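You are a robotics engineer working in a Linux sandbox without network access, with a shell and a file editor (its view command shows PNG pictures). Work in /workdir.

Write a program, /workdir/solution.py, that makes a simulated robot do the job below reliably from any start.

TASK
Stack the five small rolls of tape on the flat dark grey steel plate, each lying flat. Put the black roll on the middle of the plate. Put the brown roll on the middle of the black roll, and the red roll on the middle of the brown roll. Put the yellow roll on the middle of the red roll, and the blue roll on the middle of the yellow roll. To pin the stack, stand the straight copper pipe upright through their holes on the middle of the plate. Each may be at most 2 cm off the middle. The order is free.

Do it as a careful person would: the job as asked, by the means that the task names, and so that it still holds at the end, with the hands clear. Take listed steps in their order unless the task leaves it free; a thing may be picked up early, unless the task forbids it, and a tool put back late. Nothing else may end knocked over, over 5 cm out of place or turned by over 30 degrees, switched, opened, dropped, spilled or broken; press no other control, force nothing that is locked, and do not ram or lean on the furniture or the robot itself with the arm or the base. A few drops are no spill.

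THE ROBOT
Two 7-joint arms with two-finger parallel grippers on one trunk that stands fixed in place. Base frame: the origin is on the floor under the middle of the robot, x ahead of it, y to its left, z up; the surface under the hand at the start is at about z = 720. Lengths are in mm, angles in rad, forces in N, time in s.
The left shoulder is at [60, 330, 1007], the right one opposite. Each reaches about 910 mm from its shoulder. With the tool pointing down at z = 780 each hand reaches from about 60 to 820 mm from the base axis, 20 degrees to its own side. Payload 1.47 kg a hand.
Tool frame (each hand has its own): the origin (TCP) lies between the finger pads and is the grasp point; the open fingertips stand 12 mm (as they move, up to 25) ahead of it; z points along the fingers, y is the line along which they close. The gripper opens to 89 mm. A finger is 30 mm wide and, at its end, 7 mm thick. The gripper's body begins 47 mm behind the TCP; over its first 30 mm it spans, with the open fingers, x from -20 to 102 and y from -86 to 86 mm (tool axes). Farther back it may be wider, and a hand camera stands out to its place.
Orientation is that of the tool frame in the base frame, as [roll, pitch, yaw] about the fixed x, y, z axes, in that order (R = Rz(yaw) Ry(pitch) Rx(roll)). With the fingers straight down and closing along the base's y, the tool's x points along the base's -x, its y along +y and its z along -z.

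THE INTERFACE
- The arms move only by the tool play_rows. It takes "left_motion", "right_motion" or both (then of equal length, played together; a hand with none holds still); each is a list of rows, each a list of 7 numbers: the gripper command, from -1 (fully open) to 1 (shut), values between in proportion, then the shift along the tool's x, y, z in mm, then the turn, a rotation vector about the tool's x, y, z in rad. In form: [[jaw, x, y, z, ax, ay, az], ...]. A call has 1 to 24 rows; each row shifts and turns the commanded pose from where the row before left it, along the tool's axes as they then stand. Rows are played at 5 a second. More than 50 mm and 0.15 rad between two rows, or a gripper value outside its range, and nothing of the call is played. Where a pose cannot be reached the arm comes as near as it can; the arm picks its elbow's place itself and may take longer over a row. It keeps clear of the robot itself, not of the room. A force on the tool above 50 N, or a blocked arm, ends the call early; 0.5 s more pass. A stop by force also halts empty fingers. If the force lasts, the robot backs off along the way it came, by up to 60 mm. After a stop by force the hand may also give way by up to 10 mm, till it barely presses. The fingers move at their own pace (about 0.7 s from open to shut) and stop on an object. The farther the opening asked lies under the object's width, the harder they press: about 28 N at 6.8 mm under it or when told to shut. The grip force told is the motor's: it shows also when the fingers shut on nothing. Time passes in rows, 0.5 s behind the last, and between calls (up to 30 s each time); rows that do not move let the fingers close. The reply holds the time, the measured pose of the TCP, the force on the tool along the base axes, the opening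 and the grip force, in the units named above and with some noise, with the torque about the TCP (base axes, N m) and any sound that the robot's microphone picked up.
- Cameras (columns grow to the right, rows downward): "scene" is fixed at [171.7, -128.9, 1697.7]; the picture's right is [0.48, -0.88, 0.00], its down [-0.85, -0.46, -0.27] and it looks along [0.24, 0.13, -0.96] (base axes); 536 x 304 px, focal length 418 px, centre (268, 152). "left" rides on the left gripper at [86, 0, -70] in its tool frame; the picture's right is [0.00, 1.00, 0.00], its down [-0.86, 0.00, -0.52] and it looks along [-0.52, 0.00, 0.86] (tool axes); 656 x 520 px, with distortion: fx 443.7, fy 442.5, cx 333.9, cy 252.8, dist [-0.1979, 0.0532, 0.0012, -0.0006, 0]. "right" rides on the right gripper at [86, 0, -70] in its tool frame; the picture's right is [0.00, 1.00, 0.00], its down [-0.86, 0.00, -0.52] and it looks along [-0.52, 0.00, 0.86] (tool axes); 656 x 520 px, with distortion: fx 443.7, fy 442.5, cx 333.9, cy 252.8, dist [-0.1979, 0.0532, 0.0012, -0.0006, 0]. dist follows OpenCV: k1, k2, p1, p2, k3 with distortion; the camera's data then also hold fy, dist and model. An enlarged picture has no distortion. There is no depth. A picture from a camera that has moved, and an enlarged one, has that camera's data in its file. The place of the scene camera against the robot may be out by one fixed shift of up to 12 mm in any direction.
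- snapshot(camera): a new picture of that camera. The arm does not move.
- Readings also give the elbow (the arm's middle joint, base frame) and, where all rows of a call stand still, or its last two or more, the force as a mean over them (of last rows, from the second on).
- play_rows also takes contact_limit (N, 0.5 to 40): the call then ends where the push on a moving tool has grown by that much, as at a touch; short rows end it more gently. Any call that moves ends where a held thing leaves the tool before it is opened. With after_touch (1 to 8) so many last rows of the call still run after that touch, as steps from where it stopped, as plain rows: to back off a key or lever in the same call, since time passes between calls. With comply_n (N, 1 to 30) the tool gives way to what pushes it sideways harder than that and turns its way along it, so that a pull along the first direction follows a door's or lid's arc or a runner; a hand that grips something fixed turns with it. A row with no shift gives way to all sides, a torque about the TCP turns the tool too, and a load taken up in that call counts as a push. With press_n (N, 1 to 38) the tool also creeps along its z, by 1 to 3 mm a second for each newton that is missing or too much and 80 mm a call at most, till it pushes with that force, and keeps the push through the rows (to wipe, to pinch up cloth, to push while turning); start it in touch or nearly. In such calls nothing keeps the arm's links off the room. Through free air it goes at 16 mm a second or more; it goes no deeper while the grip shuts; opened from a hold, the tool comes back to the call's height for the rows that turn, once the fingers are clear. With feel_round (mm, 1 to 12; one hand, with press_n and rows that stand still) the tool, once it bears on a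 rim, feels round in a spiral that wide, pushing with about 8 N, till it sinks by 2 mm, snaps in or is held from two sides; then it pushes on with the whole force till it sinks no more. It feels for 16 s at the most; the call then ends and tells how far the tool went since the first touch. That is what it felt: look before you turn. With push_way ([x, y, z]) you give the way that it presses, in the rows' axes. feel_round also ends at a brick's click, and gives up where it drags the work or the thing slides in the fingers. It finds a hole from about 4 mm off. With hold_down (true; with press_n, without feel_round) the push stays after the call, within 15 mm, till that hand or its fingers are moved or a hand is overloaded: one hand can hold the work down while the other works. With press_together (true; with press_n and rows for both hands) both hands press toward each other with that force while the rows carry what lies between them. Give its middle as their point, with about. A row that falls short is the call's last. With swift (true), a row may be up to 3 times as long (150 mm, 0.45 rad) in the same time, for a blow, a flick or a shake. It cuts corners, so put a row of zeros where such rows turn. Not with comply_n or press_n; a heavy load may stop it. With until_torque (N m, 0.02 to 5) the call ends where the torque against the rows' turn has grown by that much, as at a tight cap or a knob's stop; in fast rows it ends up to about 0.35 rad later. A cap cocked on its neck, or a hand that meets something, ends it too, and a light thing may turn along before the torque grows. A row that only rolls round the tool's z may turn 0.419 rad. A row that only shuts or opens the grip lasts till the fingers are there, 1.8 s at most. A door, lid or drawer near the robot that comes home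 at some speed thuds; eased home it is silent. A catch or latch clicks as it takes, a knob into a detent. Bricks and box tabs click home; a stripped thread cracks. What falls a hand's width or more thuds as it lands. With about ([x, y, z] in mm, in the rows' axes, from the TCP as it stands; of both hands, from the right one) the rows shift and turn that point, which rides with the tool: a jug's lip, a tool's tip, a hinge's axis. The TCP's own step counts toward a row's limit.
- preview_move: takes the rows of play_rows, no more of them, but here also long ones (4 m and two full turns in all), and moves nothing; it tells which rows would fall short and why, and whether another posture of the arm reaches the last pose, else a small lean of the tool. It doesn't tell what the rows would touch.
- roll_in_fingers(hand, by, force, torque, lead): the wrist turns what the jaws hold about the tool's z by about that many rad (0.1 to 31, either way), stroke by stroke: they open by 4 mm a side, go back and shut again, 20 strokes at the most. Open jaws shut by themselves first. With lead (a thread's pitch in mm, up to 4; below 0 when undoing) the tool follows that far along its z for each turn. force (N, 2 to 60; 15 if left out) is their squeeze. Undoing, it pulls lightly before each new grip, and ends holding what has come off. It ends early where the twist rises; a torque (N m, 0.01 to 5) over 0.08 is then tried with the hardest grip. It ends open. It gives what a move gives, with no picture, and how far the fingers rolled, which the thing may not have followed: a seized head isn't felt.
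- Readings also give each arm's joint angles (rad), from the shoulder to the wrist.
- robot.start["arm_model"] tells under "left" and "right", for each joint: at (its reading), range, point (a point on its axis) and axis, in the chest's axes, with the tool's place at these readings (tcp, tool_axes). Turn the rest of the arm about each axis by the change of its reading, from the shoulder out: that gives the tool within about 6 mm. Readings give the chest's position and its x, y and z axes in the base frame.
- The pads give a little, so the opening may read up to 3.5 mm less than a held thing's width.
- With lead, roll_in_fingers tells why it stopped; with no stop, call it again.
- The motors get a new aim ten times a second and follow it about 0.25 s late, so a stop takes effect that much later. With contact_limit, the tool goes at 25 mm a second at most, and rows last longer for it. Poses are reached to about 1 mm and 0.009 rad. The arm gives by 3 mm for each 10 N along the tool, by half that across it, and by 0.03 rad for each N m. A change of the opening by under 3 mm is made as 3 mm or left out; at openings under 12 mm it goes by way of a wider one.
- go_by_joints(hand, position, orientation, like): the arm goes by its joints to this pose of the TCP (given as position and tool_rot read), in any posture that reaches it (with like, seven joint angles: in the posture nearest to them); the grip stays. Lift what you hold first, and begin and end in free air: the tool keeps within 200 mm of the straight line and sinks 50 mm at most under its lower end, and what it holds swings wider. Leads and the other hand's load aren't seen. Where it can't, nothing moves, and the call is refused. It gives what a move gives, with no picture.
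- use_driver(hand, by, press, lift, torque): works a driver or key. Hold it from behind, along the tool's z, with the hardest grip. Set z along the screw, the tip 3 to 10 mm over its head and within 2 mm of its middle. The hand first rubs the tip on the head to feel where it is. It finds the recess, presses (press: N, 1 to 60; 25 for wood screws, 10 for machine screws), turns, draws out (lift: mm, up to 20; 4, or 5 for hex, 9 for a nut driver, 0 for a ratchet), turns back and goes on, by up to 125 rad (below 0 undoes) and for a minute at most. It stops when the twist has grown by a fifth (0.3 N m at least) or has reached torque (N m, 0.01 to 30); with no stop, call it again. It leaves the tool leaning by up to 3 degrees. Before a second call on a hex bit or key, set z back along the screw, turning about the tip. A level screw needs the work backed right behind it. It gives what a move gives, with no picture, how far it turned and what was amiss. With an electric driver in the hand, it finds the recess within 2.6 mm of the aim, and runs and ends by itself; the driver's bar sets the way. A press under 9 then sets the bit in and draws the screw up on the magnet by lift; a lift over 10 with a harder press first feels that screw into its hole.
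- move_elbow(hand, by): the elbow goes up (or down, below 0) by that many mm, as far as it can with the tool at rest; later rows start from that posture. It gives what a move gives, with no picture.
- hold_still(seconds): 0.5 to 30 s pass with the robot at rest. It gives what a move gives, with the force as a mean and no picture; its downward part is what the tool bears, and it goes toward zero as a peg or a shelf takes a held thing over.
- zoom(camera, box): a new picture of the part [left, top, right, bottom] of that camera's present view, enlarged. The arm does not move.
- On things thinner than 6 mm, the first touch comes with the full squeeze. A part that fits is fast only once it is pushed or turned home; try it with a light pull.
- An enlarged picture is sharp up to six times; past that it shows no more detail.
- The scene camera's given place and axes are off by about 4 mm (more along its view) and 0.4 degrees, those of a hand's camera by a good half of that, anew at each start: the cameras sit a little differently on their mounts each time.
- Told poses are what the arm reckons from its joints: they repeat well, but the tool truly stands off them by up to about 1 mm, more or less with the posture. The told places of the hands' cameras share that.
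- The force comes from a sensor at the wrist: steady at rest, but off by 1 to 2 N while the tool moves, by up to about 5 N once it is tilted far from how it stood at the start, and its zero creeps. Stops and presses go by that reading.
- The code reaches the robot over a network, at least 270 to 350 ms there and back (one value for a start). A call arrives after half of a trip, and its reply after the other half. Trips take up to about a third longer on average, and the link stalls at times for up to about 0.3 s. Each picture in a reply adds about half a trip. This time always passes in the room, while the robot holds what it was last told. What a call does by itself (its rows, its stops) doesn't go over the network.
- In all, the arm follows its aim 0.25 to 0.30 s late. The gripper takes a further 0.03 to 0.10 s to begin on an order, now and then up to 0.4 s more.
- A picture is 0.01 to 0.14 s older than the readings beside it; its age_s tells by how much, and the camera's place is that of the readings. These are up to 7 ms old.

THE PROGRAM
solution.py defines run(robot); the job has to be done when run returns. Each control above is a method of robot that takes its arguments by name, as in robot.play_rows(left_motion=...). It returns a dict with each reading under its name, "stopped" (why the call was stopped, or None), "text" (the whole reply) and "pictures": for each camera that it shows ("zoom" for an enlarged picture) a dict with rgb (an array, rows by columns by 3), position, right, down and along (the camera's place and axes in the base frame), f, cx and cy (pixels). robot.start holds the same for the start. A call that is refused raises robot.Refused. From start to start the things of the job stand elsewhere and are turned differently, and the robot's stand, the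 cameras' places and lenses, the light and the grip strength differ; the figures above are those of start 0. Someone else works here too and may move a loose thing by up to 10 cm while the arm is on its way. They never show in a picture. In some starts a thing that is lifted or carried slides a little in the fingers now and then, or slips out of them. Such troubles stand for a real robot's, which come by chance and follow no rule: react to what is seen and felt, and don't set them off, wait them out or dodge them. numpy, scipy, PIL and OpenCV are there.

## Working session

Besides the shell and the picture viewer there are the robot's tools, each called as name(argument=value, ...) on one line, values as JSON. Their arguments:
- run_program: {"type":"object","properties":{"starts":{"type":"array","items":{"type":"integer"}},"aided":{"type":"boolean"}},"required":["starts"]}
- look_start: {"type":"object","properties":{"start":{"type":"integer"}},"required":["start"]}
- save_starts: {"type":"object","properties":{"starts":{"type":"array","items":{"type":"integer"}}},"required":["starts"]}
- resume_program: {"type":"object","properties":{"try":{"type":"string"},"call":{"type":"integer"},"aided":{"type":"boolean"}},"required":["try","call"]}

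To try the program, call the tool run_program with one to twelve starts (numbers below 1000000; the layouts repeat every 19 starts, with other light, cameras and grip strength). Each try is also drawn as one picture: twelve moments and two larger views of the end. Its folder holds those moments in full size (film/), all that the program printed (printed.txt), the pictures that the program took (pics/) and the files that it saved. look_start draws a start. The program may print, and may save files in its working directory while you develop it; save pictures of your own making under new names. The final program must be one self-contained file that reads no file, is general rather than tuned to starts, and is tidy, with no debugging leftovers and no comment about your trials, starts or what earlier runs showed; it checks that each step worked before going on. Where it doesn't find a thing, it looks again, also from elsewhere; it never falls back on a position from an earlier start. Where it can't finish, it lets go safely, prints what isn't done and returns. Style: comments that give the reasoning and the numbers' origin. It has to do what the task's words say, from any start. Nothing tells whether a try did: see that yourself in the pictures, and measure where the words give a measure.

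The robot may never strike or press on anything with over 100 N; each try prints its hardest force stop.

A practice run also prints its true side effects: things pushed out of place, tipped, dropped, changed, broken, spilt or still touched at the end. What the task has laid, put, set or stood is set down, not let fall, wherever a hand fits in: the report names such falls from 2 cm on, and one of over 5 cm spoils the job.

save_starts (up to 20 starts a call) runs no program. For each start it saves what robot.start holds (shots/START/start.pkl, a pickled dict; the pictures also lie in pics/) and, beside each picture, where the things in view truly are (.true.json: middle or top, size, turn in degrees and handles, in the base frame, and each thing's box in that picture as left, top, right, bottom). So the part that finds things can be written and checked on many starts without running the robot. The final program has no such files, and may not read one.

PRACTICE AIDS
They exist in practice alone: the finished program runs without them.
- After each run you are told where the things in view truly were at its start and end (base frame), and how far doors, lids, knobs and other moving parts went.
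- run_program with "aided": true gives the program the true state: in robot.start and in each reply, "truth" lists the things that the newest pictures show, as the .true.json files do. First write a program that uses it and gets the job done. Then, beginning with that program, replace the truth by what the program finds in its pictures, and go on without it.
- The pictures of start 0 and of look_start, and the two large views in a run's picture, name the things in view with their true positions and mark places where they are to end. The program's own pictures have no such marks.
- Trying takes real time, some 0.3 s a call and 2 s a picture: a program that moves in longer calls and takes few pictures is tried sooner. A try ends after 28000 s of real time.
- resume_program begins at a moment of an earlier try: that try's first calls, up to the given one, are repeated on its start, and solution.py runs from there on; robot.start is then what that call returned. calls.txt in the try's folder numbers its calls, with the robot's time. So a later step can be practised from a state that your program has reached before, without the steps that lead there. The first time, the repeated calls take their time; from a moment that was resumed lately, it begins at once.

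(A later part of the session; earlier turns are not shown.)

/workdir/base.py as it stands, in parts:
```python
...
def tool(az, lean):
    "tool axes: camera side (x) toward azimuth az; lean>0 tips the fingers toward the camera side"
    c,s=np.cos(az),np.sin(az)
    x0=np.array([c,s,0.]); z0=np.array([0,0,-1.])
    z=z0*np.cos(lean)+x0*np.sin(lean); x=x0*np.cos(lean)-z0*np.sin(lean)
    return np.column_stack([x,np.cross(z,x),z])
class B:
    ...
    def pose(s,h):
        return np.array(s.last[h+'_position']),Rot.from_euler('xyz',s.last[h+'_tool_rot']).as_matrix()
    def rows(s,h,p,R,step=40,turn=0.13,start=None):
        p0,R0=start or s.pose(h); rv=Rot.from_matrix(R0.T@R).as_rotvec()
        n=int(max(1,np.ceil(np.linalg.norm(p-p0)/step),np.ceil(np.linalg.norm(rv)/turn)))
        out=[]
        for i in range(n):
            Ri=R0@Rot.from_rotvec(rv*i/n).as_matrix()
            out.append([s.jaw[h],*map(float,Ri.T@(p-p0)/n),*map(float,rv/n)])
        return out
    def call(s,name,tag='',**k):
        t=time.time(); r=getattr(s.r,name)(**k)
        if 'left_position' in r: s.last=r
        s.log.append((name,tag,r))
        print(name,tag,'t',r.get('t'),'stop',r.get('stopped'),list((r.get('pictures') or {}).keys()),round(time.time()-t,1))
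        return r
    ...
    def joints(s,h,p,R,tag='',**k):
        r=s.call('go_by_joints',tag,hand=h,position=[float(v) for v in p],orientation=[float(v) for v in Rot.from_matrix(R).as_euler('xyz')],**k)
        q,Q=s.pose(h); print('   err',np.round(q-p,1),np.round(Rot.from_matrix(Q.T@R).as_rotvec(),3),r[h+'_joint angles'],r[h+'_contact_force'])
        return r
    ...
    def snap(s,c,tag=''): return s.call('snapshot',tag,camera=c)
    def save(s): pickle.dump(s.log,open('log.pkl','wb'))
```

View /workdir/pics/a.png

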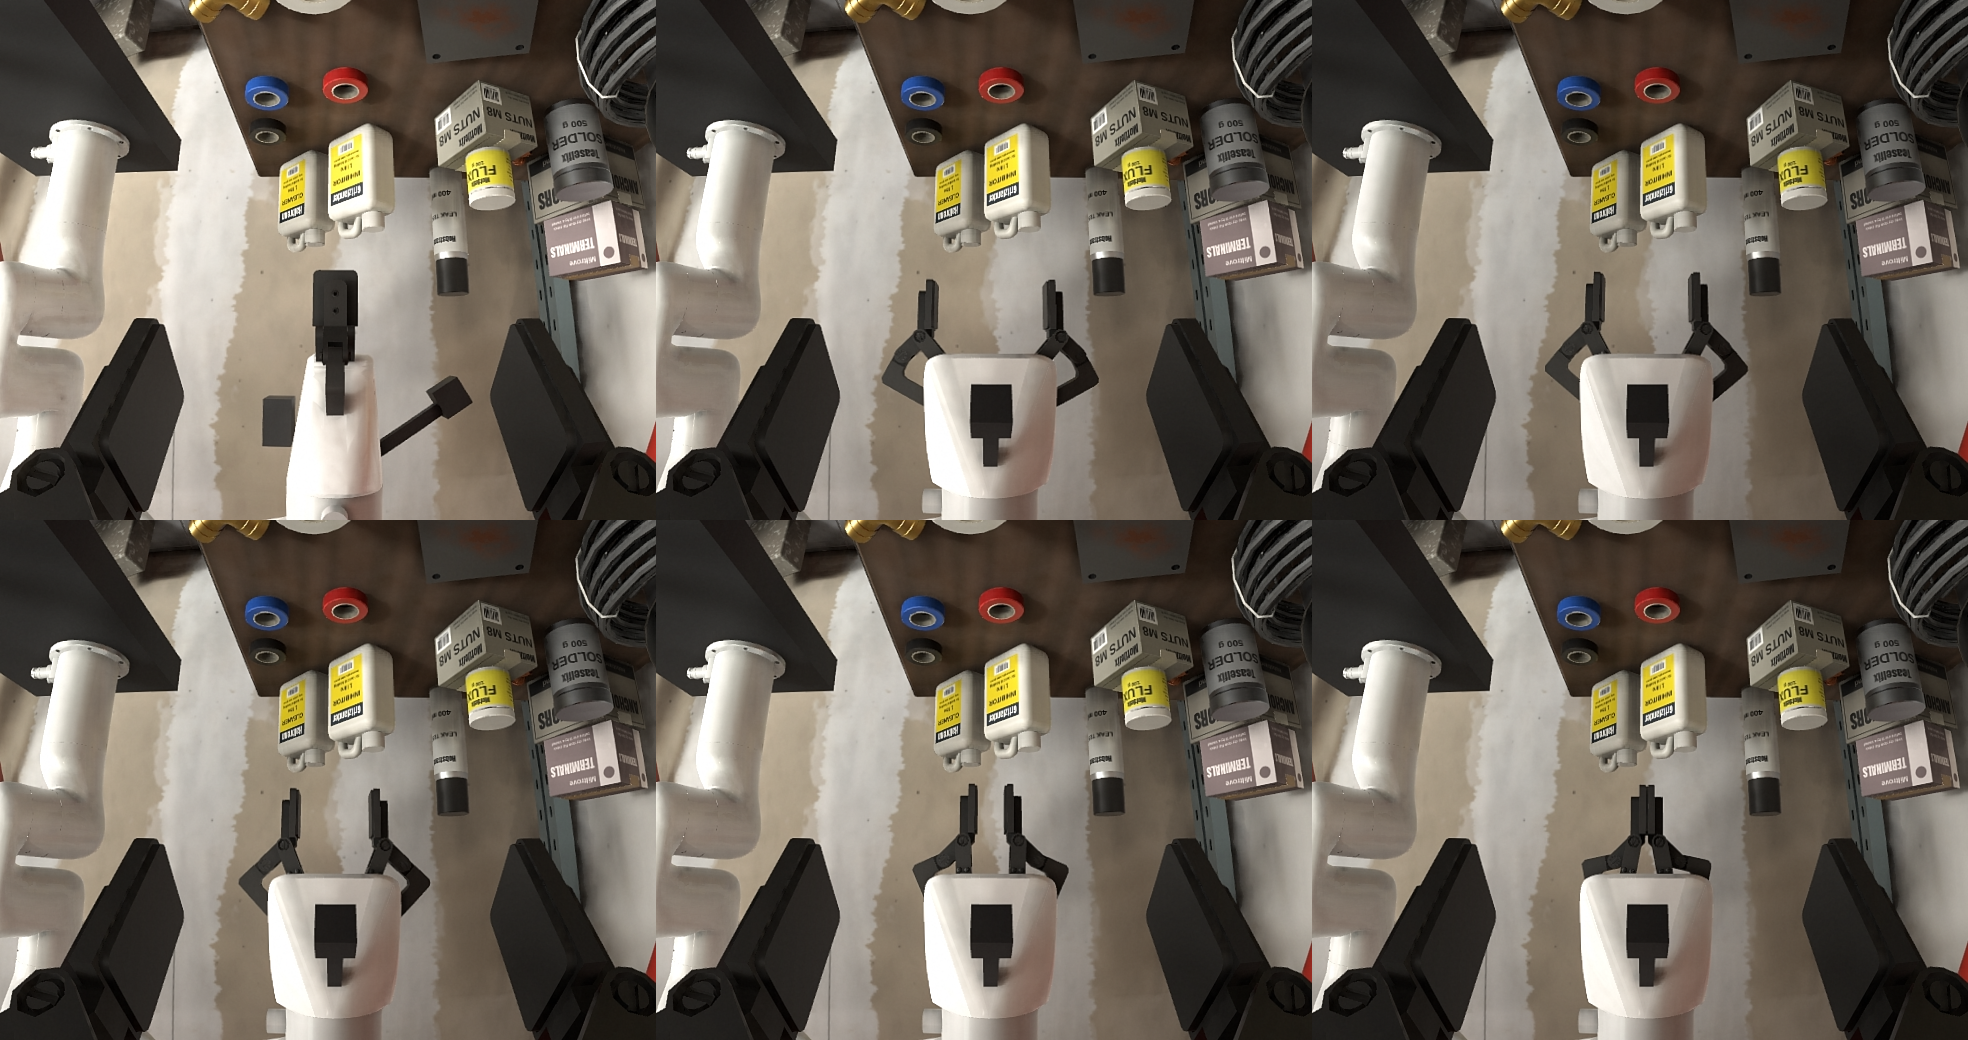

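```bash
cd /workdir; cat > t_rect.py <<'E'
import cv2,numpy as np,pickle
from scipy.spatial.transform import Rotation as Rot
L=pickle.load(open('runs/002_start0/log.pkl','rb'))
def proj(c,P):
    d=P-c['position']; z=d@c['along']; x=d@c['right']/z; y=d@c['down']/z
    k1,k2,p1,p2,_=c['dist']; r=x*x+y*y; g=1+k1*r+k2*r*r
    return (c['f']*(x*g+2*p1*x*y+p2*(r+2*x*x))+c['cx']-.5).astype('f4'),(c['fy']*(y*g+p1*(r+2*y*y)+2*p2*x*y)+c['cy']-.5).astype('f4')
out=[]
for n,t,r in L:
    if 'right_position' in r: last=r
    if n=='snapshot' and t in 'ABCDEF':
        p=np.array(last['right_position']);R=Rot.from_euler('xyz',last['right_tool_rot']).as_matrix()
        S=3;a,z=np.meshgrid(np.arange(-110,110,1/S),np.arange(-150,40,1/S))
        ax=0 if t=='A' else 1
        P=p+a[...,None]*R[:,ax]+z[...,None]*R[:,2]
        if t!='A': P=P+15*R[:,0]
        im=cv2.remap(r['pictures']['left']['rgb'][:,:,::-1],*proj(r['pictures']['left'],P),cv2.INTER_CUBIC)
        im=(255*(im/255.)**0.6).astype('u1').copy()
        for v in range(-100,101,20): cv2.line(im,((v+110)*S,0),((v+110)*S,999),(0,200,0),1); cv2.putText(im,str(v),((v+110)*S,12),0,.4,(0,0,255))
        for v in range(-140,41,20): cv2.line(im,(0,(v+150)*S),(999,(v+150)*S),(0,200,0),1); cv2.putText(im,str(v),(0,(v+150)*S),0,.4,(0,0,255))
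        out.append(im)
cv2.imwrite('pics/a.png',np.vstack([np.hstack(out[:3]),np.hstack(out[3:6])]))
E
python3 t_rect.py
```

```text
(no output)
```

View /workdir/pics/a.png

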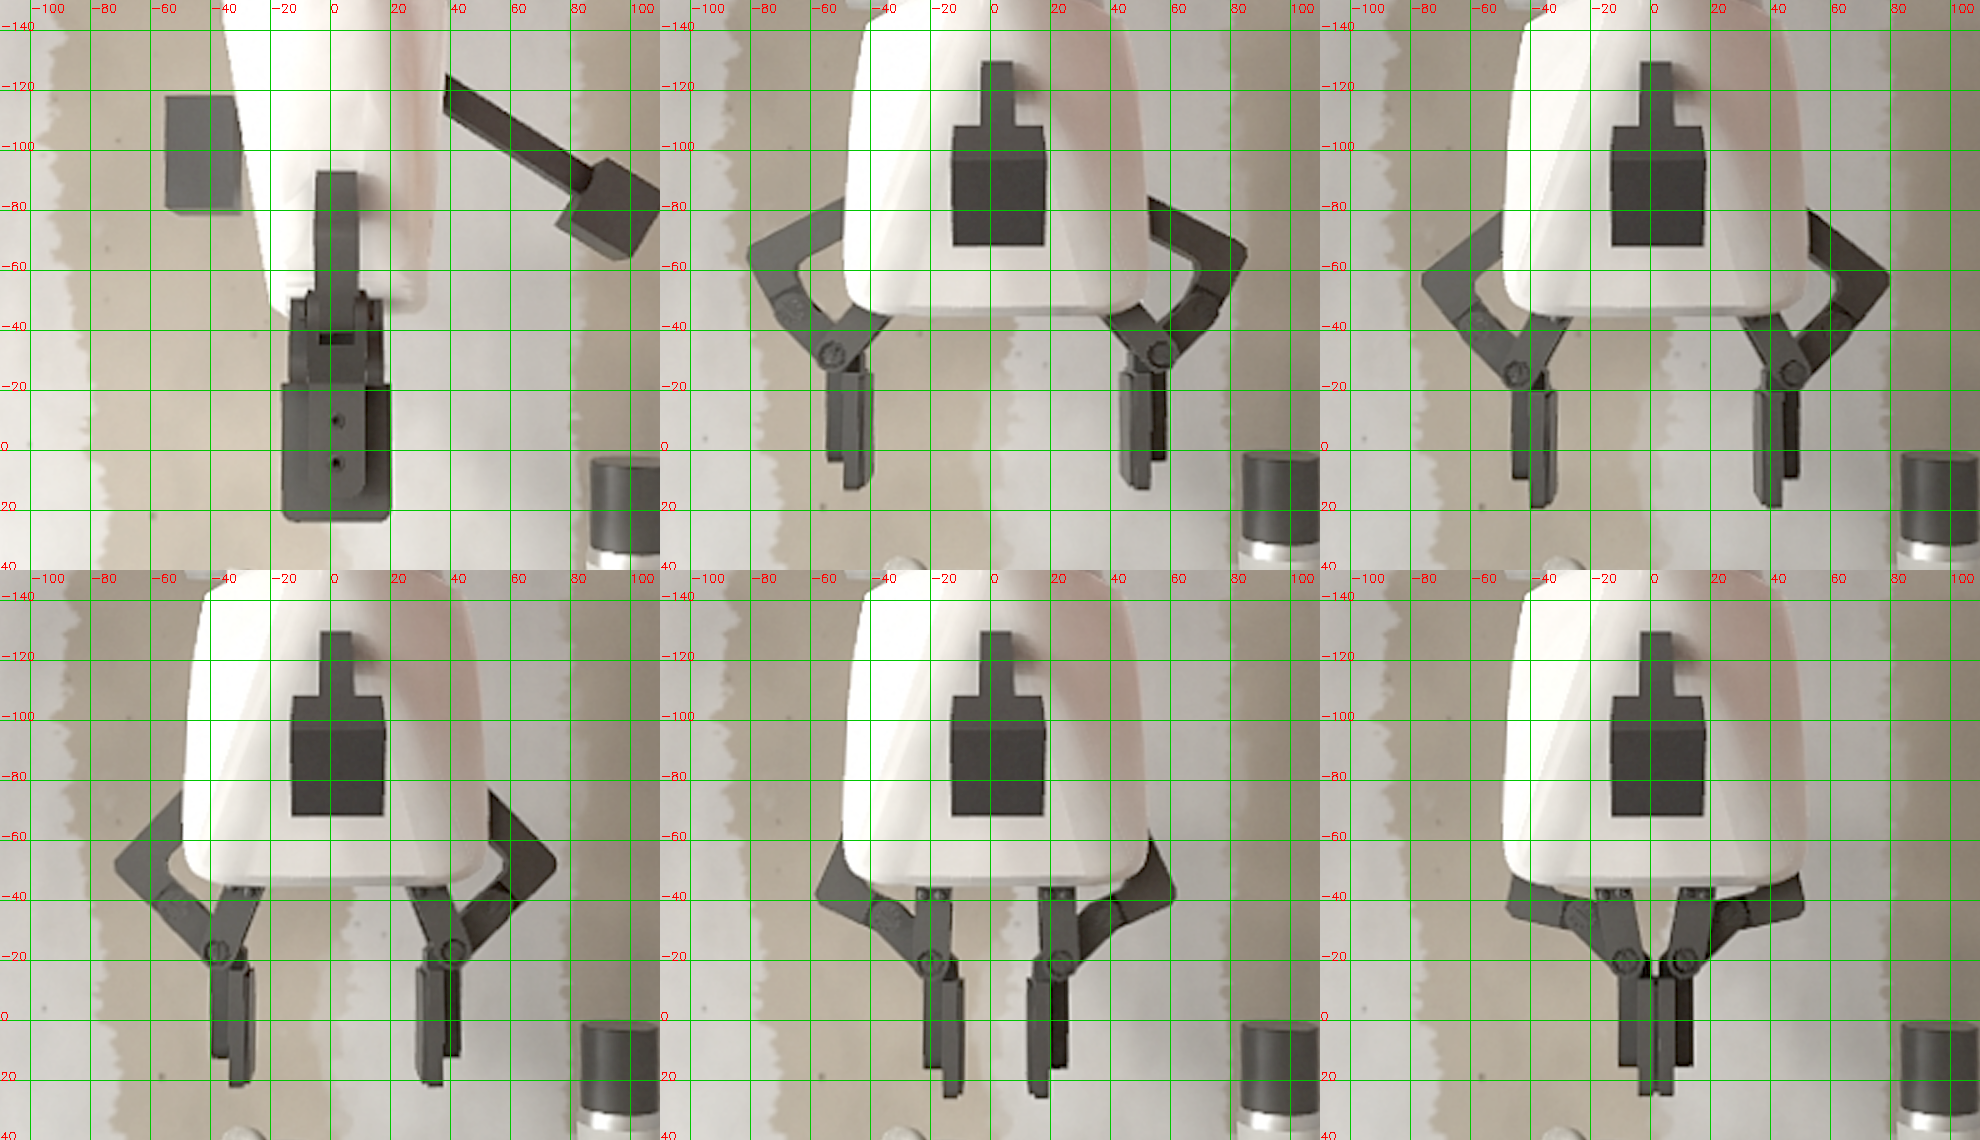

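```bash
cd /workdir; cat base.py > solution.py; cat >> solution.py <<'E'
def both(b,tl,tr):
    rl=b.rows('left',*tl); rr=b.rows('right',*tr); n=max(len(rl),len(rr))
    rl+=[[b.jaw['left'],0,0,0,0,0,0]]*(n-len(rl)); rr+=[[b.jaw['right'],0,0,0,0,0,0]]*(n-len(rr))
    r=b.call('play_rows',left_motion=rl,right_motion=rr)
    print('   ',np.round(b.pose('left')[0]-tl[0],1),np.round(b.pose('right')[0]-tr[0],1),r['left_joint angles'],r['right_joint angles'])
def run(robot):
    b=B(robot); D=np.radians
    try:
        pl,Rl=b.pose('left'); pr,Rr=b.pose('right')
        both(b,(np.array([pl[0],pl[1],1040]),Rl),(np.array([pr[0],pr[1],1040]),Rr))
        R=tool(0,D(31)); off=R@[86,0,-70]
        b.joints('left',np.array([430,290,1130])-off,R)
        b.joints('right',np.array([430,-330,1130])-off,R)
        first=True
        for (l,r) in [((430,290),(430,-330)),((640,290),(640,-330)),((640,180),(640,-220)),((640,70),(640,-330)),((430,70),(430,-330))][:0]: pass
        for x,y in [(430,-330),(640,-330),(640,-110),(430,-110)]:
            for dx,dy in [(0,0),(43,25),(43,-25)]:
                c=np.array([x+dx-28,y+dy,1130.])
                both(b,(c+[0,400,0]-off,R),(c-off,R))
                b.snap('left','S'); b.snap('right','S')
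    finally: b.save()
E
```

```text
(no output)
```

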